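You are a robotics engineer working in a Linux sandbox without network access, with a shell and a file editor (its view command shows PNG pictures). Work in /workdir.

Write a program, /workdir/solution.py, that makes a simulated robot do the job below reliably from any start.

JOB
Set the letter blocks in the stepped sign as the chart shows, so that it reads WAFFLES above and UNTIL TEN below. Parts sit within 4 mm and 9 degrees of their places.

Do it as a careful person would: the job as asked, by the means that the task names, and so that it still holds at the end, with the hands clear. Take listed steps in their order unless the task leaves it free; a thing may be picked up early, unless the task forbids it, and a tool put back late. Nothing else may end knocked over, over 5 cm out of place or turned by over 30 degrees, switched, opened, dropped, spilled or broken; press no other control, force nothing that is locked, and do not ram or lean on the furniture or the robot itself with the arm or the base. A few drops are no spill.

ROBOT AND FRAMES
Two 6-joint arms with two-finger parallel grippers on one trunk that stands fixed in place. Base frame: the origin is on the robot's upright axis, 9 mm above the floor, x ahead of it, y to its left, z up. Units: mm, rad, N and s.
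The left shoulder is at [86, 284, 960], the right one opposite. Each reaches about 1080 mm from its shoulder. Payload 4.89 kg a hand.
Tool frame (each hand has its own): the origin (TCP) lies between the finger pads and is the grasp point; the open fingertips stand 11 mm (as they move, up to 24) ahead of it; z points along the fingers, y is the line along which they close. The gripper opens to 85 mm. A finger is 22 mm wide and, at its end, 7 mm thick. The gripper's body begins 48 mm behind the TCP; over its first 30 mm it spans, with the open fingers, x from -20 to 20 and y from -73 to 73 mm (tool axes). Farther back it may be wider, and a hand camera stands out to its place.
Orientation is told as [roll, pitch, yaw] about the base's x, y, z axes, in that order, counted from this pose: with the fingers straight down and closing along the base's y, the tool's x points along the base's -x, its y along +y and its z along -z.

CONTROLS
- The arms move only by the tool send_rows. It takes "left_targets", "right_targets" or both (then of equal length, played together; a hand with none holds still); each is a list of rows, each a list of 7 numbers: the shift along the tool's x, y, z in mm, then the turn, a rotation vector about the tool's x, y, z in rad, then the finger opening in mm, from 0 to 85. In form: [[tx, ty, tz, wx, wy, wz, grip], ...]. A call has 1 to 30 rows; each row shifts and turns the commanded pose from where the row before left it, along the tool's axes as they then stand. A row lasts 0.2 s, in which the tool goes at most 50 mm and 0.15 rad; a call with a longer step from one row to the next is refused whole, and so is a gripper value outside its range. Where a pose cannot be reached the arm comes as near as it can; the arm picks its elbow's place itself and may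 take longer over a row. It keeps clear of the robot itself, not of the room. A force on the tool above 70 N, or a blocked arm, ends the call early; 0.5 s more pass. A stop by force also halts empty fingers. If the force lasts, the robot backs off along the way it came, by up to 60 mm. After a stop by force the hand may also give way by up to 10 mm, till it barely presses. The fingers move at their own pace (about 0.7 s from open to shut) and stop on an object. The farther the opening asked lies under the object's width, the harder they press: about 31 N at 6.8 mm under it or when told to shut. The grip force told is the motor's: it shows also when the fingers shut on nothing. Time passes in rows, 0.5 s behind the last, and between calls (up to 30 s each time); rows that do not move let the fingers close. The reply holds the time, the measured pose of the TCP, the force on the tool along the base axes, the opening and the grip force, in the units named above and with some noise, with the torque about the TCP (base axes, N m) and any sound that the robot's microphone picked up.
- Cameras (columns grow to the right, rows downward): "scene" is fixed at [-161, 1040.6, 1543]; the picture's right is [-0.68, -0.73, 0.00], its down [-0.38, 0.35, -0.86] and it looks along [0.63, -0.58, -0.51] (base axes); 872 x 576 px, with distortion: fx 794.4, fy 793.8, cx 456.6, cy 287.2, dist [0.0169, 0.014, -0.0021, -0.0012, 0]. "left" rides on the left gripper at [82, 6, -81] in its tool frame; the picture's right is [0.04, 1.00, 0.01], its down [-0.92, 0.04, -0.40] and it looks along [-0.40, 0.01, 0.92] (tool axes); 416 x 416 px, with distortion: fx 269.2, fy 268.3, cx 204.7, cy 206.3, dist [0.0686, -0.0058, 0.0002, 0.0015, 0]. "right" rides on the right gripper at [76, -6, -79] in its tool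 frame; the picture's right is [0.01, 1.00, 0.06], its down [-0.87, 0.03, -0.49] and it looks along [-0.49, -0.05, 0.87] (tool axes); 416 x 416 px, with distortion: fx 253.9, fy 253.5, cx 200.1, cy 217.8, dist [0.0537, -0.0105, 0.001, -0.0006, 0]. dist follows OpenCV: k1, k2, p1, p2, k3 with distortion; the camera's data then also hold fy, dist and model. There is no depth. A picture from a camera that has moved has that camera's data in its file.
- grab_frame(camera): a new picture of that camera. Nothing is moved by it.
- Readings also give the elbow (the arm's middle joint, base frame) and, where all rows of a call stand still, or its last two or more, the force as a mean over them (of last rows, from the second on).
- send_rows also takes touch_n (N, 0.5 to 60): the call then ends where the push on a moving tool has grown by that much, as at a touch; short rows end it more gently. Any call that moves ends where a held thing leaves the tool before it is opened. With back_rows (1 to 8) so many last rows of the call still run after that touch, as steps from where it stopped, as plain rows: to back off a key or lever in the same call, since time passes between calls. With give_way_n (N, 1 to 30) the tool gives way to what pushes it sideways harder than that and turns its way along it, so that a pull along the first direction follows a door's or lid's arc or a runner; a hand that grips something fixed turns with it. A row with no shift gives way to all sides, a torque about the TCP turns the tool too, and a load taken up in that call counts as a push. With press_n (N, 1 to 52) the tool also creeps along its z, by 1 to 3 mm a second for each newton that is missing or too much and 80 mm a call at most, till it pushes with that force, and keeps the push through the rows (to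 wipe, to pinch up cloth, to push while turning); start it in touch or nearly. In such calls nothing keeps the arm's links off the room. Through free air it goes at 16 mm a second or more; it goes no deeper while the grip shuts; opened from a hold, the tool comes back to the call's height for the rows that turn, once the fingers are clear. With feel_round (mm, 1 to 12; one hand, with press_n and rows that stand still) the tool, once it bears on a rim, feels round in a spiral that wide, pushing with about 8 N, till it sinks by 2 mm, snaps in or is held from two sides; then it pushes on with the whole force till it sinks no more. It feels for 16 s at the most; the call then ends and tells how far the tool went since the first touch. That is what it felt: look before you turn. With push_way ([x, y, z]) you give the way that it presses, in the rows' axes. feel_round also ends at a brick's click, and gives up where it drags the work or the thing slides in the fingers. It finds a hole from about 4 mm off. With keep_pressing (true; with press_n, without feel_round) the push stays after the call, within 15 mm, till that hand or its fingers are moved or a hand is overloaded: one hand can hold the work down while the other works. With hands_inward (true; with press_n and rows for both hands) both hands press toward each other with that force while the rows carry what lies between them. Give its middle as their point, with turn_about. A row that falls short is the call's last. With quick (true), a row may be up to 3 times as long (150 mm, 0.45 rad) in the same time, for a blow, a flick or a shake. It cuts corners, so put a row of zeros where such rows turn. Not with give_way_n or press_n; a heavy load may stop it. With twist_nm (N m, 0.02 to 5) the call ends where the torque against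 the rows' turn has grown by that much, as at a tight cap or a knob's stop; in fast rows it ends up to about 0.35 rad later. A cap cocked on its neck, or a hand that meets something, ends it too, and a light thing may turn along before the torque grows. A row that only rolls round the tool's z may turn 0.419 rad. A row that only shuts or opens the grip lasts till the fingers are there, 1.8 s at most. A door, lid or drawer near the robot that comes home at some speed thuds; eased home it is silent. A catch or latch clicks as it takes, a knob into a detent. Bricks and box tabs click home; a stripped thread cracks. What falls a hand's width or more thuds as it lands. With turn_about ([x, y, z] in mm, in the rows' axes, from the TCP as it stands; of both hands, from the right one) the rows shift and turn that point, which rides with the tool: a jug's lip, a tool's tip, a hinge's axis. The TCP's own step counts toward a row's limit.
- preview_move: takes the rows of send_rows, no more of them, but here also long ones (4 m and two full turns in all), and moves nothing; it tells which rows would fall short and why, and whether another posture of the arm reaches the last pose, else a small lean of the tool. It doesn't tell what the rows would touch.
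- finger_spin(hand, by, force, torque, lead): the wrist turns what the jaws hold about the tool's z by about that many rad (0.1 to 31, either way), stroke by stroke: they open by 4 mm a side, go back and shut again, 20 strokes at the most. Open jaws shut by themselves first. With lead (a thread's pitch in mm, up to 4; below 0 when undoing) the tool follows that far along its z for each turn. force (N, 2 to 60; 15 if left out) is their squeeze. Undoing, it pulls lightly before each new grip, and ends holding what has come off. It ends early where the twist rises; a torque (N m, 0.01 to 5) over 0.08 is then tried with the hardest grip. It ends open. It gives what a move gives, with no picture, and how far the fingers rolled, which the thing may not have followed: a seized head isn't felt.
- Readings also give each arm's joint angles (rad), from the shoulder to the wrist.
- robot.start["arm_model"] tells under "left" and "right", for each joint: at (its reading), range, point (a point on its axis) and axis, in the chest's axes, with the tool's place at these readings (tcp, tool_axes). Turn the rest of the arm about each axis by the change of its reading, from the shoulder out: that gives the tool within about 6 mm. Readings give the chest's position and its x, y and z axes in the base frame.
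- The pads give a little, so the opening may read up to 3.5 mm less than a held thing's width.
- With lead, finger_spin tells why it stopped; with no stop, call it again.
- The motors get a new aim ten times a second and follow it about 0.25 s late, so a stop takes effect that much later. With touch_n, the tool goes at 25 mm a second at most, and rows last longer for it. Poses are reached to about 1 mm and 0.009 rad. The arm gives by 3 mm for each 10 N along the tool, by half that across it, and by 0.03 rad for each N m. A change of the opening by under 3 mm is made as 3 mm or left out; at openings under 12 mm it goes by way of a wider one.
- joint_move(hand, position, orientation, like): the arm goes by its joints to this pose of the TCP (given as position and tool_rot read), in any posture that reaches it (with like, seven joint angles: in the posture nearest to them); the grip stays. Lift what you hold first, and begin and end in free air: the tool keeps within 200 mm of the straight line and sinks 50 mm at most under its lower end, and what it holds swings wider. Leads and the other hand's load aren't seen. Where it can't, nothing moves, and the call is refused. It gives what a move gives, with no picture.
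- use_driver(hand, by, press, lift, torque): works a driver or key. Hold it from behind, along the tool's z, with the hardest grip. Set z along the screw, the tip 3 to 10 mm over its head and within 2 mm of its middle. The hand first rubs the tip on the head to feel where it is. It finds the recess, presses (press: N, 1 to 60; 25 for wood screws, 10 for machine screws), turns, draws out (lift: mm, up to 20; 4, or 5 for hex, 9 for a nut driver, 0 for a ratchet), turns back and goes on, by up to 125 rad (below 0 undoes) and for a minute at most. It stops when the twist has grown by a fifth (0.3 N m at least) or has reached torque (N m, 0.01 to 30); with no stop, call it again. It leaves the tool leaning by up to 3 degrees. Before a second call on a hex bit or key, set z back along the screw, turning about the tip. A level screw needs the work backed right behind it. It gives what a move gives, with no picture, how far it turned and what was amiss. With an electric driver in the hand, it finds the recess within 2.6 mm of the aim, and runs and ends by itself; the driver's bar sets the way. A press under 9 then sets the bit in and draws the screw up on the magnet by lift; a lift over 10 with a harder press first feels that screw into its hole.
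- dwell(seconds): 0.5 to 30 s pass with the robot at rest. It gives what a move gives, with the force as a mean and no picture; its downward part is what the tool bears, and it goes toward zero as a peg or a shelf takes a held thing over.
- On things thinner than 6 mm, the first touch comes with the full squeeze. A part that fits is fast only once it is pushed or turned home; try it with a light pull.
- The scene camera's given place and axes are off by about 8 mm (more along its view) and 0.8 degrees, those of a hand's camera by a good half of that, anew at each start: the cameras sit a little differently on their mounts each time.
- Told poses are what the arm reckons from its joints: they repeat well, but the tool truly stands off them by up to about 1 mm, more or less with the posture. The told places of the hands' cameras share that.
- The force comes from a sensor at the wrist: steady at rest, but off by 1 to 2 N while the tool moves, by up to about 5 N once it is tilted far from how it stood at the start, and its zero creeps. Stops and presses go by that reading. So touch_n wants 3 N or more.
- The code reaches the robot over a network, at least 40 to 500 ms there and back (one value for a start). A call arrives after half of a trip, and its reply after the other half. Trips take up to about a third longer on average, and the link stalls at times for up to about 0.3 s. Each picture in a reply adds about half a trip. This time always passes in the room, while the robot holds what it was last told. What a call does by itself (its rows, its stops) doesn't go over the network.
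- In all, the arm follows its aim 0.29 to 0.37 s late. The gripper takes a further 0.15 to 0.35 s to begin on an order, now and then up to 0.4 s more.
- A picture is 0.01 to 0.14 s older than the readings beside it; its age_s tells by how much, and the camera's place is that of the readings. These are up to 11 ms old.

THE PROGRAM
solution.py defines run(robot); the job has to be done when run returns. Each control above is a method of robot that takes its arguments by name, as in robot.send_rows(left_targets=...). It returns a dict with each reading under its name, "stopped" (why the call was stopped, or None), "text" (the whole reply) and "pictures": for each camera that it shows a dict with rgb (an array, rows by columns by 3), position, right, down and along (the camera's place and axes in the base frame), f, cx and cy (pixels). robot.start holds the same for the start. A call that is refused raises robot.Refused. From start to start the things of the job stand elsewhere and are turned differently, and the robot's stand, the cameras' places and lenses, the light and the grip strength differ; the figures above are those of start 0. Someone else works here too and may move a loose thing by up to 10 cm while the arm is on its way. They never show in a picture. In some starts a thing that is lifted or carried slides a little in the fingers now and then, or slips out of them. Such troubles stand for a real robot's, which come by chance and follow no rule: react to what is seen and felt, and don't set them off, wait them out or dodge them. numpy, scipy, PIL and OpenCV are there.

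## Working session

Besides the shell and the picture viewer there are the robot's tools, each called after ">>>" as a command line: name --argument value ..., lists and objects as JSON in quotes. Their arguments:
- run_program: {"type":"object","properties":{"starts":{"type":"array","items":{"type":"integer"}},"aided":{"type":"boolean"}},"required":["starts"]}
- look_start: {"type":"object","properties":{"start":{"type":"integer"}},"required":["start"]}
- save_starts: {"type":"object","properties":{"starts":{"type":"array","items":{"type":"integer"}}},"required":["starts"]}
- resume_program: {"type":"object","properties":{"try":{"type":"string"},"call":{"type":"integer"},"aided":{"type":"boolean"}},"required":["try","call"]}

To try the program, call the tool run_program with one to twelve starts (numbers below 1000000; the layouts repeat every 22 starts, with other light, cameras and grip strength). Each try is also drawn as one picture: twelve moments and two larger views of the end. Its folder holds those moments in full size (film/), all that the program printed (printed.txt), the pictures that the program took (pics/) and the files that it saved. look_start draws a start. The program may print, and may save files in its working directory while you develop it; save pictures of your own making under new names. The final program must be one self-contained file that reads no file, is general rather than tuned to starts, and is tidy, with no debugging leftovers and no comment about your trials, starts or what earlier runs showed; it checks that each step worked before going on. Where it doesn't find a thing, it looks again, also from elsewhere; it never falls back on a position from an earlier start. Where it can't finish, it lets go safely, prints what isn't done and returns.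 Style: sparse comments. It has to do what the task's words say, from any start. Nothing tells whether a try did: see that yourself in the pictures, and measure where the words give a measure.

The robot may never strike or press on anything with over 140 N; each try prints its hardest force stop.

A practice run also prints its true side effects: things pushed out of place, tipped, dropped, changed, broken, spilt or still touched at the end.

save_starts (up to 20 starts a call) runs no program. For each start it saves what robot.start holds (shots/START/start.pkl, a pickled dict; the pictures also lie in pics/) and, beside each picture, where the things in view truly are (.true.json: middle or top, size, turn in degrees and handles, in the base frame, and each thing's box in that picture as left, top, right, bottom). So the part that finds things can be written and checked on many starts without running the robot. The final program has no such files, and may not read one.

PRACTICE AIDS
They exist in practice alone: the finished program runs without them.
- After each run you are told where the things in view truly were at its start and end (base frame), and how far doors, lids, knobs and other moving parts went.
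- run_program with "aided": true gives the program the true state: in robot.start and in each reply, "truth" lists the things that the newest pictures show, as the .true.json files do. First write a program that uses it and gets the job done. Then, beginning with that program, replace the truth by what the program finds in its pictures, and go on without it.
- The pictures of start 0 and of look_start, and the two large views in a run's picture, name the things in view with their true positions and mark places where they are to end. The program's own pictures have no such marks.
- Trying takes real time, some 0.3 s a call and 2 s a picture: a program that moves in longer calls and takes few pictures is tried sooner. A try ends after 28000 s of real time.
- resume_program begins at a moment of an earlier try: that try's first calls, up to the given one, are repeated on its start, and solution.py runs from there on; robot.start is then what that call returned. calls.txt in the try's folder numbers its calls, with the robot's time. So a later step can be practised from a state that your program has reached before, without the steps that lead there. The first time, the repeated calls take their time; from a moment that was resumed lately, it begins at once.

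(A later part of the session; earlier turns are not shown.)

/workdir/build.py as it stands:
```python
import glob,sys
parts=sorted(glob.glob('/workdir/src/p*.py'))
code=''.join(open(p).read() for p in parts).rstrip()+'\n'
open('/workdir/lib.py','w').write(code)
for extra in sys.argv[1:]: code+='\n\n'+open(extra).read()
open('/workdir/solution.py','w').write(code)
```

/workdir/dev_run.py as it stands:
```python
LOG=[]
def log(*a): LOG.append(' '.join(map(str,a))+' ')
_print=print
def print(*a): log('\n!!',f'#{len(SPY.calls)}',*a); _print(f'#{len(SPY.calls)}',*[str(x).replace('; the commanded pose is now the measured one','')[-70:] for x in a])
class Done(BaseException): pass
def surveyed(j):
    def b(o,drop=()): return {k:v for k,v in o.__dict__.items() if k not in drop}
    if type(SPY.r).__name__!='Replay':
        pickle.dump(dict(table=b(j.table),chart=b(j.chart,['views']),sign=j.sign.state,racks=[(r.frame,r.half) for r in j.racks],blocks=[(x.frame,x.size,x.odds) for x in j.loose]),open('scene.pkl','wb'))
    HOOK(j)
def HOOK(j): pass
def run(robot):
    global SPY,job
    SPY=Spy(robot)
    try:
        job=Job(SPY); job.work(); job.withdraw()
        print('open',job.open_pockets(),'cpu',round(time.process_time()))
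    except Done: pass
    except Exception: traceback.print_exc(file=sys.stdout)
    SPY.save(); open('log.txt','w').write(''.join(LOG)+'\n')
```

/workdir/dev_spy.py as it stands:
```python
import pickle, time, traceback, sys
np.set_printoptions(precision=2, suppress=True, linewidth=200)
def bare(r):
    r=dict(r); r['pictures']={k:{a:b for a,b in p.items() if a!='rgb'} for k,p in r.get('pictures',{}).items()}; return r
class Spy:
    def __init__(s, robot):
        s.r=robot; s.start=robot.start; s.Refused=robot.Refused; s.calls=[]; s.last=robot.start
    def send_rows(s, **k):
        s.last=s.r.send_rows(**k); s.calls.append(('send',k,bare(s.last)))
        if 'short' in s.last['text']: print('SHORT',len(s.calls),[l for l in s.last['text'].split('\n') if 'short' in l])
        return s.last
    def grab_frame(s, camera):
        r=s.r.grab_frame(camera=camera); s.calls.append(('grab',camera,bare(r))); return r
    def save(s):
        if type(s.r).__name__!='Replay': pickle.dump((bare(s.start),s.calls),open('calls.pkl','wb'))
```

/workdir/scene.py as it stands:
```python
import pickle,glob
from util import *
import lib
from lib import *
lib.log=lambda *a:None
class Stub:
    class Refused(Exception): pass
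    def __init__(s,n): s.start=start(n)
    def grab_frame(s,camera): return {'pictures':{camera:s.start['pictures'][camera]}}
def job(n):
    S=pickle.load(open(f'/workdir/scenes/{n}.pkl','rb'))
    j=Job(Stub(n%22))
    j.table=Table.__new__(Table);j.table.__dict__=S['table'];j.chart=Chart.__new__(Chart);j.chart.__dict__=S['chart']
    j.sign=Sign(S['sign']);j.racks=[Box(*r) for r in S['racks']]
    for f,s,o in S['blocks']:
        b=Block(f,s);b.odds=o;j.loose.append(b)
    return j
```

```bash
cd /workdir && cat src/p2_view.py src/p3_room.py src/p4_sign.py
```

```text
# ---------------------------------------------------------------- pictures

def chroma(rgb):
    """Redness, blueness, and a greenness that warm and cool light leave nearly alone."""
    logs = np.log(cv2.GaussianBlur(rgb.astype(np.float32), (0, 0), 0.7) + 8)
    red, blue = logs[..., 0] - logs[..., 1], logs[..., 2] - logs[..., 1]
    return np.dstack([red, blue, -0.72 * red - 0.28 * blue])


class Camera:
    """What is learnt about one camera: how it really sits, and how it shows colours."""

    def __init__(self):
        self.correction = np.zeros(6)
        self.table = self.white = self.rays = None

    @staticmethod
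    def mount(correction):
        return pose(correction[:3], turn(correction[3:]))

    def learn_colours(self, views):
        """The table's colour is the greenest that is common in the middle of the robot's reach."""
        lit = [view.clear & (view.rgb[..., 1] > 40) for view in views]
        colours, rgb, ground = (np.concatenate([image(view)[mask][::5] for view, mask in zip(views, lit)]) for image in (
            lambda view: chroma(view.rgb), lambda view: view.rgb, lambda view: view.ground(AHEAD[2])))
        distances = norm(ground - AHEAD)
        ahead = colours[distances < max(300, np.percentile(distances, 10))]
        green = ahead[:, 2] - ahead[:, 0]
        self.table = np.median(ahead[green > np.percentile(green, 80) - 0.08], 0)
        pale = (colours[:, 2] < self.table[2] - 0.05) & (colours[:, 0] - colours[:, 1] < 0.4) & (rgb.max(1) < 250)
        light = rgb[pale].min(1)
        self.white = np.median(colours[pale][light >= np.percentile(light, 90)], 0) if pale.any() else np.zeros(3)
        self.white[2] = min(self.white[2], self.table[2] - 0.07)


class View:
    """One picture, with maps of where it shows table, wood and pale things."""

    def __init__(self, picture, camera, tool, gap):
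        self.camera, self.tool = camera, tool
        self.rgb = np.asarray(picture["rgb"])
        self.size = np.array(self.rgb.shape[1::-1])
        left, _, right = np.linalg.svd(np.array([picture[key] for key in ("right", "down", "along")], float).T)
        self.told = pose(picture["position"], left @ right)
        self.focal = np.array([picture["f"], picture.get("fy", picture["f"])])
        self.centre = np.array([picture["cx"], picture["cy"]])
        self.dist = np.array(picture.get("dist", np.zeros(5)), float)
        self.frame = self.told @ camera.mount(camera.correction)
        self.clear = ~self.finger_mask(gap)
        if camera.table is None:
            camera.learn_colours([self])
        self.refresh()

    def finger_mask(self, gap):
        mask = np.zeros(self.rgb.shape[:2], np.uint8)
        spare = 1.0 if self.camera.correction.any() else 7.0
        balls = finger_balls(gap)
        shell = unit(np.vstack([CORNERS, np.eye(3), -np.eye(3)]))
        for ball in balls[balls[:, 2] > -45]:
            self.paint(mask, apply(self.tool, ball[:3] + shell * (ball[3] + spare)))
        self.paint(mask, Box.between(self.tool, (-20, -73, -78), (20, 73, -48)).corners(spare + 2))
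        return ndimage.binary_closing(np.pad(mask, 6, "edge"), iterations=5)[6:-6, 6:-6]

    def refresh(self):
        """Takes over what has been learnt about the camera."""
        camera = self.camera
        self.frame = self.told @ camera.mount(camera.correction)
        colours = chroma(self.rgb)
        red, blue, green = np.moveaxis(colours - camera.white.astype(np.float32), -1, 0)
        warmth = (colours - camera.table) @ np.float32((1, 0.25, 0)) - float((camera.white - camera.table) @ (0.24, 0.34, 0))
        light = self.rgb.astype(np.float32)
        table = ramp(warmth, 0.02, -0.02) * ramp(red, 0.14, 0.08) * ramp(blue, 0.08, 0) * ramp(light.max(2), 235, 205)
        plain = (table > 0.9) & self.clear
        light /= np.median(light[plain].mean(1)) if plain.any() else 80.0
        blue_light = light[..., 2] / np.float32(np.exp(camera.white[1]))
        unlettered = cv2.morphologyEx(blue_light, cv2.MORPH_CLOSE, np.ones((7, 7))) + 0.01
        brown = (1 - table) * ramp(5 * green + 0.5 * np.log(unlettered), -0.3, -0.7)
        pale = cv2.morphologyEx((1 - table - brown) * ramp(unlettered, 0.2, 0.8), cv2.MORPH_OPEN, np.ones((3, 3)))
        paper = (1 - table) * ramp(red - blue, 0.35, 0.2) * ramp(light.mean(2), 0.8, 1.2)
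        wood = ramp(red, 0.17, 0.27) * ramp(light[..., 0], 0.7, 1.1)
        self.green, self.brown, self.pale, self.paper, self.wood = table, brown, pale, paper, wood
        # In the shade, blocks take on the table's colour.
        self.bare = cv2.erode(table * ramp(colours[..., 1] - camera.table[1], -0.36, -0.12).clip(0.25), np.ones((3, 3)))

    @property
    def eye(self):
        return self.frame[:3, 3]

    def pixels(self, local):
        """Pixels of points given in the camera's own frame."""
        depth = np.maximum(local[..., 2], 1.0)
        x, y = np.clip(local[..., 0] / depth, -9, 9), np.clip(local[..., 1] / depth, -9, 9)
        k1, k2, p1, p2, k3 = self.dist
        r = np.minimum(x * x + y * y, 2.0)
        gain = 1 + r * (k1 + r * (k2 + r * k3))
        return np.stack([x * gain + 2 * p1 * x * y + p2 * (r + 2 * x * x),
                         y * gain + 2 * p2 * x * y + p1 * (r + 2 * y * y)], -1) * self.focal + self.centre

    def project(self, points, frame=None):
        frame = self.frame if frame is None else frame
        return self.pixels((points - frame[:3, 3]) @ frame[:3, :3])

    def shows(self, pixels, border=2):
        """Whether pixels lie in the picture and off the fingers."""
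        inside = ((pixels >= border) & (pixels <= self.size - 1 - border)).all(-1)
        index = np.clip(np.rint(pixels), 0, self.size - 1).astype(int)
        return inside & self.clear[index[..., 1], index[..., 0]]

    def ground(self, height):
        """The point at this height that each pixel looks at."""
        if self.camera.rays is None:
            pixels = grid(*map(np.arange, self.size)).reshape(*self.size, 2).swapaxes(0, 1)
            flat = cv2.undistortPoints(((pixels - self.centre) / self.focal).reshape(-1, 1, 2), np.eye(3), self.dist)
            self.camera.rays = np.dstack([flat.reshape(pixels.shape), np.ones(pixels.shape[:2])])
        rays = self.camera.rays @ self.frame[:3, :3].T
        return self.eye + rays * (height - self.eye[2]) / np.minimum(rays[..., 2:], -1e-3)

    def paint(self, image, points, value=1):
        """Fills the outline of a convex thing."""
        outline = cv2.convexHull(np.rint(self.project(points) * 8).astype(np.int32))
        cv2.fillConvexPoly(image, outline, value, shift=3)

    def at(self, image, points):
        """A map's values at points in space, and whether each point is in view."""
        pixels = self.project(points)
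        return sample(image, pixels), self.shows(pixels)


def sample(image, pixels):
    flat = pixels.reshape(-1, 2).astype(np.float32)
    padded = np.zeros((len(flat) // 1024 + 1, 1024, 2), np.float32)
    padded.reshape(-1, 2)[:len(flat)] = flat
    values = cv2.remap(np.asarray(image, np.float32), padded, None, cv2.INTER_LINEAR)
    return values.reshape((-1,) + image.shape[2:])[:len(flat)].reshape(pixels.shape[:-1] + image.shape[2:])


class Edges:
    """Points on a thing's edges, matched to the edges in one picture.

    Where falling is set, the picture has to get darker to the left of the edge's way, seen from above.
    """

    def __init__(self, view, frame, points, ways, reach, falling=None, blockers=(), image=None):
        world = apply(frame, points)
        pixels = view.project(world)
        tangents = unit(view.project(world + ways @ frame[:3, :3].T) - pixels)
        normals = tangents[:, ::-1] * [1, -1]
        usable = view.shows(pixels, reach + 3) & ~hidden(blockers, view.eye, world, 1.0)
        offsets = np.arange(-reach - 1, reach + 1.01, 0.5)
        strip = (pixels[:, None, None] + offsets[:, None, None] * normals[:, None, None]
                 + np.array([-1.2, 0, 1.2])[:, None] * tangents[:, None, None])
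        profile = sample(view.rgb if image is None else image, strip).mean(2)
        change = profile[:, 2:] - profile[:, :-2]
        strength = norm(change) + 2 * np.abs(change @ [-0.72, 1, -0.28])
        if falling is not None:
            strength *= ~falling[:, None] | (change.sum(-1) < 0)
        before, here, after = strength[:, :-2], strength[:, 1:-1], strength[:, 2:]
        offsets = offsets[2:-2]
        peaks = here * ((here > before) & (here >= after))
        pick = np.arange(len(points)), np.argmax(np.sqrt(peaks) * np.exp(-0.7 * (offsets / reach) ** 2), 1)
        bend = np.minimum(before - 2 * here + after, -1e-6)[pick]
        shift = offsets[pick[1]] + np.clip(0.25 * (before - after)[pick] / bend, -0.25, 0.25)
        weights = ramp(peaks[pick] / (profile.mean((1, 2)) + 30), 0.06, 0.25)
        keep = usable & (weights > 0)
        self.view, self.sought = view, int(usable.sum())
        self.points, self.normals, self.weights = points[keep], normals[keep], weights[keep]
        self.found = (pixels + shift[:, None] * normals)[keep]

    def misfit(self, frame, camera_frame=None):
        pixels = self.view.project(apply(frame, self.points), camera_frame)
        return ((pixels - self.found) * self.normals).sum(1)

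    def residuals(self, frame, camera_frame=None, width=0.6):
        """Misfits in units of their spread, with outliers damped."""
        misfit = self.misfit(frame, camera_frame)
        return np.sign(misfit) * np.sqrt(self.weights * np.log1p((misfit / width) ** 2))

    def support(self, frame):
        return float(np.sum(np.abs(self.misfit(frame)) < 1.0)) / max(self.sought, 1)


def along_edges(segments, spacing, trim):
    """Points along line segments, clear of their ends, and the segments' ways."""
    points, ways = [np.zeros((0, 3))], [np.zeros((0, 3))]
    for start, end in np.asarray(segments, float):
        length = norm(end - start)
        steps = np.linspace(trim, length - trim, max(2, int(length / spacing)))
        points.append(start + steps[:, None] * unit(end - start))
        ways.append(np.tile(unit(end - start), (len(steps), 1)))
    return np.vstack(points), np.vstack(ways)


def rectangle(centre, half):
    corners = np.asarray(centre) + np.array([(-1, -1, 0), (1, -1, 0), (1, 1, 0), (-1, 1, 0)]) * [*half, 0]
    return list(zip(corners, np.roll(corners, -1, 0)))


# ---------------------------------------------------------------- table and chart

class Table:
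    """The table top. Its frame has x from the robot's side to the far wall."""

    def __init__(self, views, height):
        self.height, self.half = height, TABLE / 2
        cell, origin = 4.0, np.array([-200.0, -1400.0])
        xs, ys = origin[0] + cell * np.arange(500), origin[1] + cell * np.arange(750)
        cells = grid(xs, ys, [height]).reshape(len(xs), len(ys), 3)
        votes = np.zeros(cells.shape[:2])
        for view in views:
            alike = ramp(norm((chroma(view.rgb) - view.camera.table) * (1, 0.3, 0)), 0.17, 0.1)
            top, seen = view.at(view.green * alike, cells)
            votes += seen * np.where(top > 0.5, 1.0, -0.4)
        if (votes > 0).sum() * cell ** 2 < 0.2 * TABLE.prod():
            raise Trouble("the table is not in view")
        votes = ndimage.gaussian_filter(np.clip(votes, -0.05, 0.2).T, 1.5).astype(np.float32)

        def score(rows, step=16):
            points = grid(*[np.linspace(step / 2 - half, half - step / 2, int(2 * half / step)) for half in self.half], [0])
            points = apply(flat_pose(rows[:, 0], rows[:, 1], 0, rows[:, 2]), points)
            return sample(votes, (points[..., :2] - origin) / cell).sum(1)

        tries = grid(np.arange(500, 1300, 50), np.arange(-700, 900, 50), np.arange(-0.9, 0.91, 0.1))
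        (x, y, self.yaw), _ = climb(score, tries[np.argmax(score(tries, 100))], (32, 32, 0.064), 6)
        self.frame = flat_pose(x, y, height, self.yaw)
        self.votes = votes  # DEV

    def inset(self, points):
        """How far points lie inside the table's outline."""
        return (self.half - np.abs((points - self.frame[:3, 3]) @ self.frame[:3, :2])).min(-1)

    def spots(self, step, border, height=0.0):
        """A grid of points over the table."""
        axes = [np.linspace(border - half, half - border, int(2 * (half - border) / step) + 1) for half in self.half]
        return apply(self.frame, grid(*axes, [height]))

    def boxes(self):
        """The top and the walls behind it and at its right end."""
        deep, wide = self.half
        return [Box.between(self.frame, (-1500, -1500, -200), (1500, 1500, 0)),
                Box.between(self.frame, (deep, -1500, -200), (deep + 500, 1500, 1500)),
                Box.between(self.frame, (-1500, -wide - 500, -200), (1500, -wide, 1500))]


class Chart:
    """The leaning chart, found by its two orange bands on white; its frame is at its lower edge."""

    def __init__(self, views, table):
        self.views, self.height = views, table.height
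        spots = table.spots(16, 60)
        spots = spots[np.abs((spots - table.frame[:3, 3]) @ table.frame[:3, 1]) < table.half[1] - 200]
        tries = np.array([(x, y, table.yaw - np.pi / 2 + yaw, 0.97) for x, y, _ in spots
                          for yaw in np.radians(np.arange(-36, 37, 6))])
        scores = np.concatenate([self.score(part, 5) for part in np.array_split(tries, 20)])
        fits = [climb(self.score, start, (10, 10, 0.05, 0.04), 3) for start in tries[np.argsort(-scores)[:24]]]
        (x, y, yaw, scale), _ = max(fits, key=lambda fit: fit[1])
        self.frame, self.size = flat_pose(x, y, self.height, yaw), CHART * scale

    def score(self, rows, count=9):
        frames = scaled(np.insert(rows, 2, self.height, 1))
        along, sides = np.linspace(-0.46, 0.46, count), np.linspace(0.05, 0.95, count)

        def face(across, up):
            return grid(across, up)[:, [0, 1, 1]] * CHART

        def rim(outward):
            return np.vstack([face(along, [*-outward, *1 + outward]), face([*-0.5 - outward, *0.5 + outward], sides)])

        bands, white = face(along, (0.145, 0.23, 0.445, 0.525)), face(along, (0.1, 0.34, 0.6, 0.75))
        steps = np.array([0.008, 0.022, 0.05])
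        total = 0.0
        for view in self.views:
            for image, points, sign in ((view.wood, bands, 2), (view.paper, white, 2),
                                        (view.paper, rim(-steps), 2), (view.paper, rim(steps), -2)):
                values, seen = view.at(image, apply(frames, points))
                total = total + sign * ((values - 0.5) * seen).mean(1)
        return total

    def boxes(self):
        wide, deep, high = self.size
        slope = self.frame @ pose(axes=turn(-np.arctan2(deep, high) * X))
        return [Box.between(slope, (-wide / 2, 0, 0), (wide / 2, 60, np.hypot(deep, high))),
                Box.between(self.frame, (-wide / 2, 0, 0), (wide / 2, deep + 30, 4)),
                Box.between(self.frame, (-wide / 2, deep * 0.6, 0), (wide / 2, deep + 30, high * 0.6))]


def find_racks(views, table, blockers):
    """Boxes for the wide, low things on the table."""
    xs, ys = (np.arange(10 - half, half - 10, 3.0) for half in table.half)
    cells = apply(table.frame, grid(xs, ys, [RACK_HEIGHT / 2])).reshape(len(xs), len(ys), 3)
    votes = np.zeros(cells.shape[:2])
    for view in views:
        green, seen = view.at(view.green, cells)
        seen[seen] = ~hidden(blockers, view.eye, cells[seen], 3)
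        votes += seen * np.where(green > 0.5, -3, 1)
    disc = cv2.getStructuringElement(cv2.MORPH_ELLIPSE, (17, 17))
    labels, count = ndimage.label(ndimage.binary_opening(votes > 0, disc))
    racks = []
    for label in range(1, count + 1):
        centre, size, degrees = cv2.minAreaRect(cells[labels == label][:, :2].astype(np.float32))
        if min(size) > 100:
            frame = flat_pose(*centre, table.height + RACK_HEIGHT / 2, np.radians(degrees))
            racks.append(Box(frame, np.array([*size, RACK_HEIGHT]) / 2))
    return racks


# ---------------------------------------------------------------- the sign

POCKETS = [(letter, np.array([(index - (len(line) - 1) / 2) * PITCH, y, z]))
           for line, y, z in zip(LINES, ROW_Y, ROW_Z) for index, letter in enumerate(line)]
MOUTHS = np.array([mouth for _, mouth in POCKETS])


class Sign:
    """The stepped sign; its state is (x, y, z of its foot, yaw, scale)."""

    RIMS = along_edges([side for mouth in MOUTHS for side in rectangle(mouth, POCKET[:2] / 2)], 4.5, 3)
    RAILS = along_edges([side for y, z in zip(ROW_Y, ROW_Z) for side in rectangle((0, y, z), (179.6, 15.9))], 8, 4)
    HOLES = MOUTHS[:, None] + grid((-13, 0, 13), (-3, 3), [0])
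    WOOD = np.vstack([(MOUTHS[:, None] + grid((-PITCH / 2, PITCH / 2), [0], [0])).reshape(-1, 3),
                      (MOUTHS[:, None] + grid([0], (-11.5, 11.5), [0])).reshape(-1, 3),
                      grid((-174, -160, -146, 146, 160, 174), (ROW_Y[1] - 3, ROW_Y[1] + 3), ROW_Z[1:])])
    AROUND = np.vstack([grid(np.linspace(-170, 170, 8), [-56], [7]), grid(np.linspace(-170, 170, 8), [56], [45]),
                        grid((-186, 186), ROW_Y[:1], (7, 26)), grid((-186, 186), ROW_Y[1:], (7, 62))])

    def __init__(self, state):
        self.state = np.array(state, float)

    @property
    def frame(self):
        return flat_pose(*self.state[:4])

    @property
    def scale(self):
        return self.state[4]

    def boxes(self):
        return [Box.between(self.frame, *(np.array(part) * self.scale)) for part in SIGN_PARTS]

    def mouths(self):
        return apply(self.frame, MOUTHS * self.scale)

    def seat(self, index):
        """The pose of a block that stands in this pocket."""
        return self.frame @ pose((MOUTHS[index] + (BLOCK[2] / 2 - POCKET[2]) * Z) * self.scale)

    @staticmethod
    def open_to(view, frame, points):
        """Whether points of the sign are not behind its own high step."""
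        eye = apply(inverse(frame), [view.eye])[0]
        return ~hidden([Box.between(pose(), *part) for part in SIGN_PARTS[2:]], eye, points, -0.2)

    @classmethod
    def scorer(cls, views, blockers, filled=()):
        """A function that tells how well states of the sign fit the colours in these views."""
        holes = np.delete(cls.HOLES, list(filled), 0).reshape(-1, 3)
        tops = cls.HOLES[list(filled)].reshape(-1, 3) + (BLOCK[2] - POCKET[2]) * Z
        maps = []
        for view in views:
            free = np.ones(view.clear.shape, np.uint8)
            for box in blockers:
                view.paint(free, box.corners(), 0)
            red = view.rgb[..., 0].astype(np.float32)
            woody = cv2.dilate(view.wood, np.ones((41, 41))) * (1 - view.green) * free
            share = red / (cv2.dilate(red * (view.wood > 0.3), np.ones((41, 41))) + 1)
            maps += [(view, woody * ramp(share, 0.65, 0.35), holes, 1 - len(filled) / len(POCKETS)),
                     (view, view.pale * free, tops, len(filled) / len(POCKETS)),
                     (view, view.wood * free * ramp(share, 0.45, 0.8), cls.WOOD, 1.5),
                     (view, view.green * free, cls.AROUND, 0.5)]

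        def score(rows):
            total, frames = 0.0, scaled(rows)
            for view, image, points, weight in maps:
                values, seen = view.at(image, apply(frames, points))
                seen &= cls.open_to(view, frames[len(frames) // 2], points)
                total = total + weight * ((values - 0.3) * seen).sum(1) / max(len(points), 1)
            return total

        return score

    @classmethod
    def find(cls, views, table, blockers, scale=None, filled=()):
        """The sign that fits these views best, or None if they show too little wood."""
        spots = table.spots(8, 0, 35)
        woody = sum(np.prod(view.at(view.wood, spots), 0) * ~hidden(blockers, view.eye, spots, 8)
                    for view in views)
        spots, woody = spots[woody > 0.5], woody[woody > 0.5]
        if len(spots) < 60:
            return None
        centres, yaws = spots[::len(spots) // 200 + 1], np.arange(0, np.pi, 0.08)
        bars = []
        for yaw in yaws:
            local = np.abs((spots - centres[:, None]) @ turn(yaw * Z)[:, :2])
            bars.append((2.0 * (local < (175, 55)).all(-1) - (local < (215, 95)).all(-1)) @ woody)
        yaw, centre = np.unravel_index(np.argmax(bars), np.shape(bars))
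        score, steps = cls.scorer(views, blockers, filled), (3, 3, 0 if scale else 3, 0.02, 0 if scale else 0.012)
        fits = []
        for way in yaws[yaw] + np.array([0, np.pi]):
            tries = grid(np.arange(-60, 61, 6), np.arange(-48, 49, 6), [table.height],
                         way + np.arange(-0.2, 0.21, 0.04), [scale or 0.96])
            tries[:, :2] = tries[:, :2] @ turn(way * Z)[:2, :2].T + centres[centre, :2]
            for start in tries[np.argsort(-score(tries))[:2]]:
                fits.append(climb(score, cls.counted_off(score, climb(score, start, steps, 1)[0]), steps, 3))
        return cls(max(fits, key=lambda fit: fit[1])[0])

    @staticmethod
    def counted_off(score, state):
        """The best of the states that differ from this one by whole pockets."""
        tries = state + np.outer(np.arange(-4, 5) * PITCH * state[4], (np.cos(state[3]), np.sin(state[3]), 0, 0, 0))
        return tries[np.argmax(score(tries))]

    def edges(self, view, reach, blockers=(), state=None):
        frame = scaled(self.state if state is None else state)
        points, ways = (np.vstack(pair) for pair in zip(self.RIMS, self.RAILS))
        falling = np.arange(len(points)) < len(self.RIMS[0])
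        keep = self.open_to(view, frame, points)
        return Edges(view, frame, points[keep], ways[keep], reach, falling[keep], blockers)

    def aligned(self, view):
        """The state near this one that best fits the colours of one view."""
        score = self.scorer([view], ())
        tries = self.state + grid(np.arange(-15, 16, 3), np.arange(-15, 16, 3), (-5, 0, 5), (-0.02, 0, 0.02), [0])
        return climb(score, tries[np.argmax(score(tries))], (1.5, 1.5, 2.5, 0.01, 0), 2)[0]

    def fitted(self, view, blockers, spread, reaches=(4, 2), state=None):
        """The state that fits the edges in one view, and the matched edges."""
        start = self.state if state is None else state
        spread, step = np.diag(spread) @ np.eye(4, 5), np.zeros(4)
        for reach in reaches:
            edges = self.edges(view, reach, blockers, start + step @ spread)
            step = least_squares(lambda s: np.concatenate(
                [edges.residuals(scaled(start + s @ spread), width=0.3 * reach), s]), step).x
        return start + step @ spread, edges

    def calibrate(self, views):
        """Finds the sign's state and how the cameras sit on their hands, and returns the views that agree."""
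        fits = [self.fitted(view, (), (5, 5, 8, 0.02), (4, 3, 2), self.aligned(view)) for view in views]
        matches = [edges for state, edges in fits if edges.sought > 80 and edges.support(scaled(state)) > 0.55]
        cameras = list(dict.fromkeys(edges.view.camera for edges in matches))
        spread = np.array([4, 4, 5, 0.008, 0.008, 0.008])

        def residuals(values, width):
            mounts = dict(zip(cameras, map(Camera.mount, values[5:].reshape(-1, 6) * spread)))
            parts = [0.4 * edges.residuals(scaled(values[:5]), edges.view.told @ mounts[edges.view.camera], width)
                     for edges in matches]
            return np.concatenate(parts + [values[5:], (values[:5] - self.state) / (30, 30, 15, 1, 0.05)])

        values = np.concatenate([self.state] + [camera.correction / spread for camera in cameras])
        for width in (3.0, 1.0, 0.6):
            values = least_squares(residuals, values, args=(width,), x_scale="jac").x
        self.state = values[:5]
        for camera, correction in zip(cameras, values[5:].reshape(-1, 6) * spread):
            camera.correction = correction
        for view in views:
            view.refresh()
        return [edges.view for edges in matches if edges.support(scaled(self.state)) > 0.5]
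```

```bash
cd /workdir && cat src/p5_blocks.py; cat lg.sh; for n in 120 121 122 123 126 127 128 129 130 131; do ls runs/020_start$n/scene.pkl 2>/dev/null; done
```

```text
# ---------------------------------------------------------------- the blocks

STANDING, LYING, ON_EDGE = np.eye(3), turn(-np.pi / 2 * X), turn(np.pi / 2 * Y)
HALF_TURNS = pose(axes=turn(np.pi * np.array([0 * X, Y, Z, X])))


# The strokes of each letter, in mm from the middle of the block's face.
STROKES = {
    "A": [[(-6.3, -5), (0, 19.3), (6.3, -5)], [(-4.5, 0.8), (4.5, 0.8)]],
    "E": [[(4, 19.3), (-2.7, 19.3), (-2.7, -5), (4, -5)], [(-2.7, 7.7), (2.7, 7.7)]],
    "F": [[(4.3, 19.3), (-2.7, 19.3), (-2.7, -5)], [(-2.7, 7.7), (2.8, 7.7)]],
    "H": [[(-5.3, 19.3), (-5.3, -5)], [(5.2, 19.3), (5.2, -5)], [(-5.3, 7.7), (5.2, 7.7)]],
    "I": [[(0, 19.3), (0, -5)]],
    "L": [[(-2.2, 19.3), (-2.2, -5), (5, -5)]],
    "M": [[(-7.7, -5), (-6.5, 19.3), (0, -5), (6.5, 19.3), (7.7, -5)]],
    "N": [[(-5.3, -5), (-5.3, 19.3), (5, -5), (5, 19.3)]],
    "P": [[(-4.3, -5), (-4.3, 19.3), (2, 19.3), (5, 17), (5.6, 13), (5, 9), (2, 6.7), (-4.3, 6.7)]],
    "S": [[(5, 14), (3.5, 18), (0, 19.5), (-3.7, 18), (-4.8, 14), (-3, 10), (3, 4), (5, 0), (3.8, -3.7), (0, -5),
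           (-3.7, -3.5), (-5.3, 0.5)]],
    "T": [[(-5, 19.3), (5, 19.3)], [(0, 19.3), (0, -5)]],
    "U": [[(-5.6, 19.3), (-5.6, 1), (-4, -3.5), (0, -5), (4, -3.5), (5.3, 1), (5.3, 19.3)]],
    "W": [[(-9, 19.3), (-5, -5), (0, 19.3), (5, -5), (9.3, 19.3)]],
}


def glyph(strokes):
    """The ink on a block's face, one pixel to the mm, with the rows running upward."""
    image = np.zeros((int(BLOCK[2]) * 8, int(BLOCK[0]) * 8), np.float32)
    cv2.polylines(image, [np.int32((stroke + BLOCK[::2] / 2) * 8) for stroke in strokes], False, 1.0, 24)
    return cv2.resize(image, None, fx=1 / 8, fy=1 / 8, interpolation=cv2.INTER_AREA)


def box_surface(counts):
    """Points spread over the faces of the cube from -1 to 1, their normals and their shares of a face."""
    points, normals, shares = [], [], []
    for axis, side in itertools.product(range(3), (-1, 1)):
        face = grid(*[[side] if other == axis else np.linspace(-1, 1, count) * (1 - 0.5 / count)
                      for other, count in enumerate(counts)])
        points += list(face)
        normals += [np.eye(3)[axis]] * len(face)
        shares += [1 / len(face)] * len(face)
    return np.array(points), np.array(normals), np.array(shares)


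class Block:
    """A block, with the odds of each letter in each of the four ways that its box may be turned."""

    FACE = grid(np.arange(-21.5, 22), [-BLOCK[1] / 2], np.arange(-13.5, 14))[:, ::-1].reshape(44, 28, 3) / BLOCK
    FIELD = grid((-10, 10), [-BLOCK[1] / 2], (-7, 20)) / BLOCK
    GLYPHS = np.dstack([glyph(strokes)[::way, ::way] for way in (1, -1) for strokes in STROKES.values()])

    def __init__(self, frame, size):
        self.frame, self.size = frame, size
        self.odds = np.zeros((4, len(STROKES))) + ((frame @ HALF_TURNS)[:, 2, 2:3] > 0.9)
        self.sharpness = np.zeros(4)
        self.views_read = set()

    @property
    def centre(self):
        return self.frame[:3, 3]

    @property
    def box(self):
        return Box(self.frame, self.size / 2)

    @property
    def upright(self):
        return abs(self.frame[2, 2]) > 0.9

    @property
    def lead(self):
        return np.ptp(np.sort(self.odds, None)[-2:])

    @property
    def letter(self):
        return list(STROKES)[np.argmax(self.odds[0])] if self.lead > 8 else None

    def edges(self, view, reach, blockers=()):
        """Matches the rounded edges that face the camera."""
        core, eye = self.size / 2 - ROUNDING, self.box.local(view.eye)
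        segments = []
        for a, b in itertools.combinations(CORNERS, 2):
            facing = (a * eye - core)[a == b]
            if len(facing) == 2 and facing.max() > ROUNDING:
                outward = (a + b) / 2
                outward[a == b] *= unit(np.ones(2) if facing.min() > 0 else np.abs(facing[::-1]))
                segments.append(np.array([a, b]) * core + ROUNDING * outward)
        return Edges(view, self.frame, *along_edges(segments, 2.0, 0.8), reach, blockers=blockers)

    def refine(self, views, blockers=(), askew=False):
        """Shifts and turns the block, on its base unless it lies askew, till its edges fit; tells how many do."""
        spread = np.array([2, 2, 2 * askew, 0.1 * askew, 0.1 * askew, 0.1])
        for reach in (5, 3, 2) if askew else (3, 2):
            matches = [self.edges(view, reach, blockers) for view in views]
            step = least_squares(lambda s: np.concatenate(
                [edges.residuals(moved(self.frame, s * spread), width=0.3 * reach) for edges in matches] + [s]), np.zeros(6)).x
            self.frame = moved(self.frame, step * spread)
        return np.average([edges.support(self.frame) for edges in matches], weights=[edges.sought + 1 for edges in matches])

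    def held(self, view, grip, gap):
        """Measures how the block sits in the fingers, and returns the grip as it really is."""
        bare = copy.copy(view)
        bare.clear = np.ones_like(view.clear)
        fingers = [Box(view.tool @ pose((0, side * (gap / 2 + 6.2), fingertip(gap) - 30)), (11, 5, 30)) for side in (1, -1)]
        spread, step = np.array([0.6, 1.0, 0.3, 0.005]), np.zeros(4)

        def frame(step):
            step = step * spread
            return view.tool @ pose(step[:3], turn(step[3] * Y)) @ inverse(grip)

        for reach in (4, 2):
            self.frame = frame(step)
            edges = self.edges(bare, reach, fingers)
            step = least_squares(lambda s: np.concatenate([0.6 * edges.residuals(frame(s), width=0.3 * reach), s]), step).x
        self.frame = frame(step)
        log("held", (step * spread)[:3] @ grip[:3, :3].T, f"{step[3] * spread[3]:.3f} {edges.support(self.frame):.2f}")  # DEV
        return inverse(self.frame) @ view.tool

    def legibility(self, way, eyes, blockers):
        """About how many pixels a mm of one face takes up, seen from each eye."""
        frame = self.frame @ HALF_TURNS[way]
        corners = apply(frame, self.FIELD * self.size)
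        rays = corners.mean(0) - eyes
        facing = unit(rays) @ frame[:3, 1]
        return 260 * facing / norm(rays) * (facing > 0.2) * ~hidden(blockers, eyes[..., None, :], corners, 2).any(-1)

    def misfits(self, view, frame):
        """How badly each letter, upright and upside down, and a bare face fit the picture of a face."""
        pixels = view.project(apply(frame, self.FACE * self.size))
        face = sample(view.rgb, pixels).mean(2) + 1
        ink = 1 - face / cv2.morphologyEx(face, cv2.MORPH_CLOSE, np.ones((1, 21)), borderType=cv2.BORDER_REPLICATE)
        slope = np.array([pixels[23, 14], pixels[22, 15]]) - pixels[22, 14]
        misfits = []
        for blur in (0.6, 0.9, 1.3):
            kernel = np.exp(-0.5 * (norm(grid(range(-9, 10), range(-9, 10)) @ slope) / blur) ** 2).reshape(19, 19)
            glyphs = cv2.filter2D(self.GLYPHS, -1, kernel / kernel.sum(), borderType=cv2.BORDER_CONSTANT)
            for row, column in itertools.product(range(5), range(1, 4)):
                part = glyphs[row:row + 44, column:column + 28].reshape(ink.size, -1)
                shared, own = ink.ravel() @ part, (part ** 2).sum(0)
                depth = np.clip(shared / own, 0.55, 1.1)
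                misfits.append(depth ** 2 * own - 2 * depth * shared)
        bare = (ink ** 2).sum() + 1.0
        return bare + np.min(misfits, 0).reshape(2, -1), bare

    def read(self, view, blockers):
        if view in self.views_read or not view.shows(view.project(self.box.corners(-2))).all():
            return
        self.views_read.add(view)
        way = 0 if self.box.local(view.eye)[1] < 0 else 2
        sharpness = self.legibility(way, view.eye, blockers)
        seen = Block(self.frame @ HALF_TURNS[way], self.size)
        if sharpness < 0.15 or seen.refine([view], blockers) < 0.5:
            return
        lettered, bare = self.misfits(view, seen.frame)
        weight = 60 * min(sharpness, 0.7) ** 1.5
        if lettered.min() < 0.35 * bare or lettered.min() > bare:
            self.odds[way:way + 2] += weight * np.log(bare / lettered)
        self.sharpness[way:way + 2] = max(self.sharpness[way], sharpness)
        likeliest = np.argmax(self.odds.max(1))
        order = np.arange(4) ^ likeliest
        self.frame, self.odds, self.sharpness = self.frame @ HALF_TURNS[likeliest], self.odds[order], self.sharpness[order]


class Evidence:
    """What some views tell of where blocks are: above 0 where they show a block, below where they don't."""

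    POINTS, NORMALS, SHARES = box_surface((4, 2, 5))

    def __init__(self, views, table, chart, sign, racks):
        self.views, self.table, self.size = views, table, BLOCK * sign.scale
        self.solids, self.racks = sign.boxes(), racks
        self.suspects = []
        self.maps = []
        for view in views:
            free, wooden = view.clear.astype(np.uint8), np.zeros(view.clear.shape, np.uint8)
            for box in chart.boxes():
                view.paint(free, box.corners(6), 0)
            for box in self.solids + racks:
                view.paint(wooden, box.corners())
            backed = table.inset(view.ground(table.height)) > 8
            self.maps.append(((view.pale * backed - 2 * view.bare - 0.4 * view.brown * wooden) * free).astype(np.float32))

    def explain(self, block):
        for view, image in zip(self.views, self.maps):
            view.paint(image, block.box.corners(1 + norm(block.centre - view.eye) / 400), 0)

    def at(self, view, image, points):
        values, seen = view.at(image, points)
        middle = points.reshape(-1, 3).mean(0)
        near = [box for box in self.solids if box.hides(view.eye, middle, norm(points - middle).max())]
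        return values * (seen & ~hidden(near, view.eye, points, 1.0))

    def sums(self, frames):
        """For block poses, the area (in block faces) that speaks for each and that which speaks against."""
        points = apply(frames, self.POINTS * self.size / 2)
        areas = self.SHARES * (self.NORMALS @ (self.size[1] / self.size)) / 2
        sums = np.zeros((2, len(frames)))
        for view, image in zip(self.views, self.maps):
            if view.shows(view.project(points[::10, ::5])).any():
                rays = frames[:, :3, 3] - view.eye
                weights = areas * np.abs(np.einsum("nij,ni->nj", frames[:, :3, :3], unit(rays)) @ self.NORMALS.T)
                values = self.at(view, image, points) * weights * np.minimum(1, (300 / norm(rays)) ** 2)[:, None]
                sums += np.maximum(values, 0).sum(1), np.maximum(-values, 0).sum(1)
        return sums

    def best_near(self, spot, axes, base):
        """The likeliest pose near a spot for a block that rests in this way at this height."""
        height = base + np.abs(axes[2]) @ self.size / 2

        def frames(rows):
            return flat_pose(rows[..., 0], rows[..., 1], height, rows[..., 2]) @ pose(axes=axes)

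        def score(rows):
            return np.subtract(*self.sums(frames(rows)))

        tries = grid(spot[0] + np.arange(-10, 11, 5), spot[1] + np.arange(-10, 11, 5), np.arange(8) * np.pi / 8)
        best, value = climb(score, tries[np.argmax(score(tries))], (2.5, 2.5, 0.2), 3)
        return value, frames(best)

    def denies(self, block):
        (pro,), (contra,) = self.sums(block.frame[None])
        return contra > 0.5 * pro + 0.03

    def rests(self, spot):
        """The ways in which a block can rest at a spot, and the heights that it rests at."""
        if any(rack.distance(spot * [1, 1, 0] + rack.frame[2, 3] * Z) < 0 for rack in self.racks):
            return [(STANDING, self.table.height + GROOVE_HEIGHT), (LYING, self.table.height + RACK_HEIGHT)]
        return [(axes, self.table.height) for axes in (STANDING, LYING, ON_EDGE)]

    def paleness(self, points):
        return sum(self.at(view, image, points) * np.minimum(1, (300 / norm(points - view.eye)) ** 2)
                   for view, image in zip(self.views, self.maps))

    def find(self, spots, known):
        """The blocks that rest over these spots, besides the known ones; what else is pale goes to the suspects."""
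        for block in known:
            self.explain(block)
        over_sign = spots[self.solids[0].distance(spots) < 2]
        seeds = np.vstack([spots + height * Z for height in (7, 25, 40)] + [over_sign + height * Z for height in (55, 70, 85, 102)])
        found = []
        while len(seeds):
            values = self.paleness(seeds)
            seeds, values = seeds[values > 0.5], values[values > 0.5]
            crowd = (norm((seeds[:, None] - seeds)[..., :2]) < 12) @ values
            if crowd.max(initial=0) < 6:
                break
            near = norm((seeds - seeds[np.argmax(crowd)])[:, :2]) < 12
            spot = np.average(seeds, 0, near * values ** 2)
            fits = sorted((self.best_near(spot, *rest) for rest in self.rests(spot)), key=lambda fit: -fit[0])
            for block in (Block(frame, self.size) for value, frame in fits if value > 0.3):
                if (not self.denies(block) and self.sunk(block.frame[None], self.solids) < 2
                        and self.outlined(block, known + found) > (0.4 if block.upright else 0.55)):
                    found.append(block)
                    self.explain(block)
                    break
            else:
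                self.suspects.append(spot)
            seeds = seeds[~near]
        return found

    def sunk(self, frames, boxes):
        """How deep a block would be inside the boxes in each pose."""
        return -room(apply(frames, self.POINTS * self.size / 2), np.zeros(len(self.POINTS)), boxes, 0.0)

    def find_askew(self, spot, known):
        """The block near a point, in whatever way it lies, or None."""
        for block in known:
            self.explain(block)
        points = spot + grid(*[np.arange(-36, 37, 4)] * 3)
        values = self.paleness(points) * (points[:, 2] > self.table.height)
        if values.max() < 1.5:
            return None
        start = pose(points[values > 0.7 * values.max()].mean(0))
        solids = self.solids + self.table.boxes() + [block.box for block in known]

        def score(rows):
            frames = moved(start, rows)
            return np.subtract(*self.sums(frames)) - 0.1 * self.sunk(frames, solids)

        tries = grid([0], [0], [0], *[np.linspace(-1.4, 1.4, 8)] * 3)
        fits = [climb(score, row, (5, 5, 5, 0.25, 0.25, 0.25), 3) for row in tries[np.argsort(-score(tries))[:40:5]]]
        blocks = [Block(moved(start, row), self.size) for row, value in fits if value > 0.3]
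        supports = [self.outlined(block, known, True) * (not self.denies(block)) for block in blocks]
        log("askew", spot.round(), np.round([value for _, value in fits], 2), np.round(supports, 2))  # DEV
        return blocks[np.argmax(supports)] if max(supports, default=0) > 0.6 else None

    def outlined(self, block, blocks, askew=False):
        """Fits a block to its edges in the nearest views and tells how well they bear it out."""
        views = [view for view in self.views if view.shows(view.project(block.centre), 10)]
        views.sort(key=lambda view: norm(view.eye - block.centre))
        blockers = self.solids + [other.box for other in blocks if other is not block]
        return block.refine(views[:5], blockers, askew) if views else 0.0


#!/bin/bash
# lg.sh RUN [from line] [count]
sed 's/suspects \[[^a-z]*\]/susp/g; s/held \[[^]]*\] [-0-9.]*/h/g; s/np.int64//g' runs/$1/log.txt | tail -n +${2:-1} | head -${3:-60} | cut -c1-${4:-300}
runs/020_start120/scene.pkl
runs/020_start123/scene.pkl
runs/020_start126/scene.pkl
runs/020_start127/scene.pkl
runs/020_start128/scene.pkl
runs/020_start129/scene.pkl
runs/020_start130/scene.pkl
runs/020_start131/scene.pkl
```

```bash
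cd /workdir && for n in 120 123 126 127 128 129 130 131; do cp runs/020_start$n/scene.pkl scenes/$n.pkl; done; python3 build.py dev_spy.py dev_run.py && (timeout 3000 python3 t_drop.py 132 134 135 136 139 145 156 157 126 127 128 129 130 131 > tmp/drop.txt 2>&1 &) ; sleep 1; echo ok
```

```text
ok
```

>>> run_program --starts '[140,141,142,143]' --aided true

```text
start 140: the program ran to its end; ended at 757 s after 312 calls; force stops 0; side effects: none; picture: runs/023_start140/film.png
truly, at the start (base frame, mm): stepped sign middle [693.0, 419.0, 763.0], turned -34.0 degrees; letter n block middle [537.0, 535.0, 756.0], turned -127.0 degrees; letter f block middle [668.0, 626.0, 756.0], turned -135.0 degrees; letter s block middle [471.0, 825.0, 756.0], turned -177.0 degrees; letter f block middle [352.0, 612.0, 756.0], turned -88.0 degrees; letter l block middle [437.0, 472.0, 756.0], turned -86.0 degrees; letter w block middle [646.0, 656.0, 756.0], turned -134.0 degrees; letter t block middle [677.0, 703.0, 756.0], turned 38.0 degrees; letter t block middle [414.0, 580.0, 756.0], turned 75.0 degrees; letter a block middle [973.0, 166.0, 756.0], turned 76.0 degrees; letter n block middle [726.0, 64.0, 756.0], turned -68.0 degrees; letter l block middle [509.0, 382.0, 756.0], turned 101.0 degrees; letter e block middle [886.0, -26.0, 756.0], turned 105.0 degrees; letter i block middle [657.0, 204.0, 756.0], turned -19.0 degrees; letter u block middle [677.0, 152.0, 756.0], turned 137.0 degrees; letter e block middle [687.0, 53.0, 756.0], turned 40.0 degrees
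truly, at the end (base frame, mm): stepped sign middle [693.0, 419.0, 763.0], turned -34.0 degrees; letter n block middle [590.0, 457.0, 769.0], turned -34.0 degrees; letter f block middle [678.0, 460.0, 803.0], turned -34.0 degrees; letter s block middle [796.0, 382.0, 803.0], turned -34.0 degrees; letter f block middle [708.0, 440.0, 803.0], turned -34.0 degrees; letter l block middle [737.0, 421.0, 803.0], turned -34.0 degrees; letter w block middle [619.0, 499.0, 803.0], turned -34.0 degrees; letter t block middle [737.0, 358.0, 769.0], turned -34.0 degrees; letter t block middle [619.0, 437.0, 769.0], turned -34.0 degrees; letter a block middle [649.0, 481.0, 803.0], turned -34.0 degrees; letter n block middle [796.0, 319.0, 769.0], turned -34.0 degrees; letter l block middle [678.0, 398.0, 769.0], turned -34.0 degrees; letter e block middle [766.0, 401.0, 803.0], turned -34.0 degrees; letter i block middle [650.0, 417.0, 769.0], turned -34.0 degrees; letter u block middle [561.0, 476.0, 769.0], turned -34.0 degrees; letter e block middle [767.0, 338.0, 769.0], turned -34.0 degrees
#312 open [] cpu 131

start 141: the program ran to its end; ended at 607 s after 272 calls; force stops 0; side effects: none; picture: runs/023_start141/film.png
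truly, at the start (base frame, mm): stepped sign middle [688.0, 429.0, 777.0], turned -55.0 degrees; letter n block middle [367.0, 641.0, 771.0], turned -138.0 degrees; letter f block middle [681.0, 664.0, 771.0], turned 85.0 degrees; letter s block middle [391.0, 562.0, 771.0], turned -4.0 degrees; letter f block middle [648.0, 348.0, 771.0], turned -175.0 degrees; letter l block middle [415.0, 802.0, 771.0], turned 149.0 degrees; letter w block middle [608.0, 765.0, 771.0], turned -126.0 degrees; letter t block middle [779.0, 469.0, 771.0], turned 78.0 degrees; letter t block middle [514.0, 459.0, 771.0], turned -94.0 degrees; letter a block middle [595.0, 264.0, 771.0], turned 58.0 degrees; letter n block middle [747.0, 37.0, 771.0], turned -117.0 degrees; letter l block middle [598.0, 393.0, 771.0], turned -144.0 degrees; letter e block middle [911.0, 233.0, 771.0], turned 179.0 degrees; letter i block middle [737.0, 571.0, 771.0], turned 86.0 degrees; letter u block middle [953.0, 400.0, 771.0], turned 87.0 degrees; letter e block middle [838.0, -22.0, 771.0], turned 168.0 degrees
truly, at the end (base frame, mm): stepped sign middle [688.0, 429.0, 777.0], turned -55.0 degrees; letter n block middle [605.0, 502.0, 784.0], turned -55.0 degrees; letter f block middle [689.0, 473.0, 818.0], turned -55.0 degrees; letter s block middle [771.0, 355.0, 818.0], turned -55.0 degrees; letter f block middle [709.0, 444.0, 818.0], turned -55.0 degrees; letter l block middle [730.0, 414.0, 818.0], turned -55.0 degrees; letter w block middle [649.0, 532.0, 818.0], turned -55.0 degrees; letter t block middle [707.0, 355.0, 784.0], turned -55.0 degrees; letter t block middle [625.0, 473.0, 784.0], turned -56.0 degrees; letter a block middle [669.0, 503.0, 818.0], turned -55.0 degrees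; letter n block middle [748.0, 296.0, 784.0], turned -56.0 degrees; letter l block middle [666.0, 414.0, 784.0], turned -55.0 degrees; letter e block middle [727.0, 325.0, 784.0], turned -55.0 degrees; letter i block middle [646.0, 443.0, 784.0], turned -56.0 degrees; letter u block middle [585.0, 532.0, 784.0], turned -55.0 degrees; letter e block middle [750.0, 385.0, 818.0], turned -55.0 degrees
#272 open [] cpu 56

start 142: the program ran to its end; ended at 839 s after 328 calls; force stops 0; side effects: none; picture: runs/023_start142/film.png
truly, at the start (base frame, mm): stepped sign middle [799.0, 102.0, 770.0], turned 24.0 degrees; letter n block middle [925.0, 260.0, 763.0], turned 129.0 degrees; letter f block middle [664.0, 362.0, 763.0], turned -137.0 degrees; letter s block middle [732.0, 442.0, 763.0], turned 7.0 degrees; letter f block middle [624.0, 184.0, 763.0], turned -32.0 degrees; letter l block middle [848.0, 438.0, 763.0], turned -167.0 degrees; letter w block middle [950.0, 392.0, 763.0], turned -143.0 degrees; letter t block middle [785.0, -41.0, 763.0], turned 114.0 degrees; letter t block middle [924.0, 331.0, 763.0], turned 53.0 degrees; letter a block middle [847.0, -455.0, 763.0], turned 88.0 degrees; letter n block middle [751.0, -174.0, 763.0], turned 77.0 degrees; letter l block middle [830.0, -44.0, 763.0], turned 112.0 degrees; letter e block middle [705.0, -181.0, 763.0], turned 70.0 degrees; letter i block middle [683.0, -447.0, 763.0], turned 4.0 degrees; letter u block middle [725.0, -104.0, 763.0], turned -133.0 degrees; letter e block middle [973.0, -313.0, 763.0], turned -9.0 degrees
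truly, at the end (base frame, mm): stepped sign middle [800.0, 102.0, 770.0], turned 24.0 degrees; letter n block middle [940.0, 136.0, 777.0], turned 24.0 degrees; letter f block middle [756.0, 111.0, 810.0], turned 24.0 degrees; letter s block middle [887.0, 169.0, 810.0], turned 24.0 degrees; letter f block middle [789.0, 126.0, 810.0], turned 24.0 degrees; letter l block middle [810.0, 78.0, 777.0], turned 24.0 degrees; letter w block middle [691.0, 82.0, 810.0], turned 24.0 degrees; letter t block middle [876.0, 107.0, 777.0], turned 24.0 degrees; letter t block middle [745.0, 48.0, 777.0], turned 24.0 degrees; letter a block middle [723.0, 96.0, 810.0], turned 24.0 degrees; letter n block middle [713.0, 34.0, 777.0], turned 24.0 degrees; letter l block middle [821.0, 141.0, 810.0], turned 24.0 degrees; letter e block middle [908.0, 122.0, 777.0], turned 24.0 degrees; letter i block middle [777.0, 64.0, 777.0], turned 24.0 degrees; letter u block middle [680.0, 19.0, 777.0], turned 24.0 degrees; letter e block middle [853.0, 155.0, 810.0], turned 24.0 degrees
#328 open [] cpu 89

start 143: the program ran to its end; ended at 1138 s after 448 calls; force stops 0; side effects: none; picture: runs/023_start143/film.png
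truly, at the start (base frame, mm): stepped sign middle [844.0, 198.0, 771.0], turned -74.0 degrees; letter n block middle [913.0, 432.0, 764.0], turned -166.0 degrees; letter f block middle [918.0, 361.0, 764.0], turned 100.0 degrees; letter s block middle [748.0, 142.0, 764.0], turned -15.0 degrees; letter f block middle [937.0, 281.0, 764.0], turned 139.0 degrees; letter l block middle [694.0, 254.0, 764.0], turned -144.0 degrees; letter w block middle [610.0, 271.0, 764.0], turned -59.0 degrees; letter t block middle [740.0, 202.0, 764.0], turned -102.0 degrees; letter t block middle [704.0, 311.0, 764.0], turned 1.0 degrees; letter a block middle [758.0, -292.0, 764.0], turned 84.0 degrees; letter n block middle [1025.0, -201.0, 764.0], turned -175.0 degrees; letter l block middle [974.0, 106.0, 764.0], turned -63.0 degrees; letter e block middle [637.0, 203.0, 764.0], turned -104.0 degrees; letter i block middle [710.0, 61.0, 764.0], turned 108.0 degrees; letter u block middle [780.0, -90.0, 770.0], turned -63.0 degrees; letter e block middle [765.0, 60.0, 764.0], turned 103.0 degrees
truly, at the end (base frame, mm): stepped sign middle [844.0, 198.0, 771.0], turned -74.0 degrees; letter n block middle [857.0, 49.0, 778.0], turned -74.0 degrees; letter f block middle [869.0, 206.0, 813.0], turned -74.0 degrees; letter s block middle [900.0, 99.0, 813.0], turned -74.0 degrees; letter f block middle [860.0, 241.0, 813.0], turned -75.0 degrees; letter l block middle [817.0, 191.0, 778.0], turned -74.0 degrees; letter w block middle [840.0, 313.0, 813.0], turned -75.0 degrees; letter t block middle [837.0, 120.0, 778.0], turned -74.0 degrees; letter t block middle [798.0, 263.0, 778.0], turned -74.0 degrees; letter a block middle [850.0, 276.0, 813.0], turned -75.0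 degrees; letter n block middle [787.0, 297.0, 778.0], turned -74.0 degrees; letter l block middle [880.0, 170.0, 813.0], turned -75.0 degrees; letter e block middle [889.0, 134.0, 813.0], turned -75.0 degrees; letter i block middle [808.0, 226.0, 778.0], turned -75.0 degrees; letter u block middle [778.0, 334.0, 778.0], turned -74.0 degrees; letter e block middle [847.0, 84.0, 778.0], turned -74.0 degrees
#157 Setback: t arrive (stopped in row 3 (right hand): the held thing left the tool)
#179 Setback: the fingers missed a block
#284 Setback: ot arrive (stopped in row 8 (left hand): the held thing left the tool)
#374 Setback: ot arrive (stopped in row 5 (left hand): the held thing left the tool)
#405 Setback: ot arrive (stopped in row 6 (left hand): the held thing left the tool)
#448 open [] cpu 168
```

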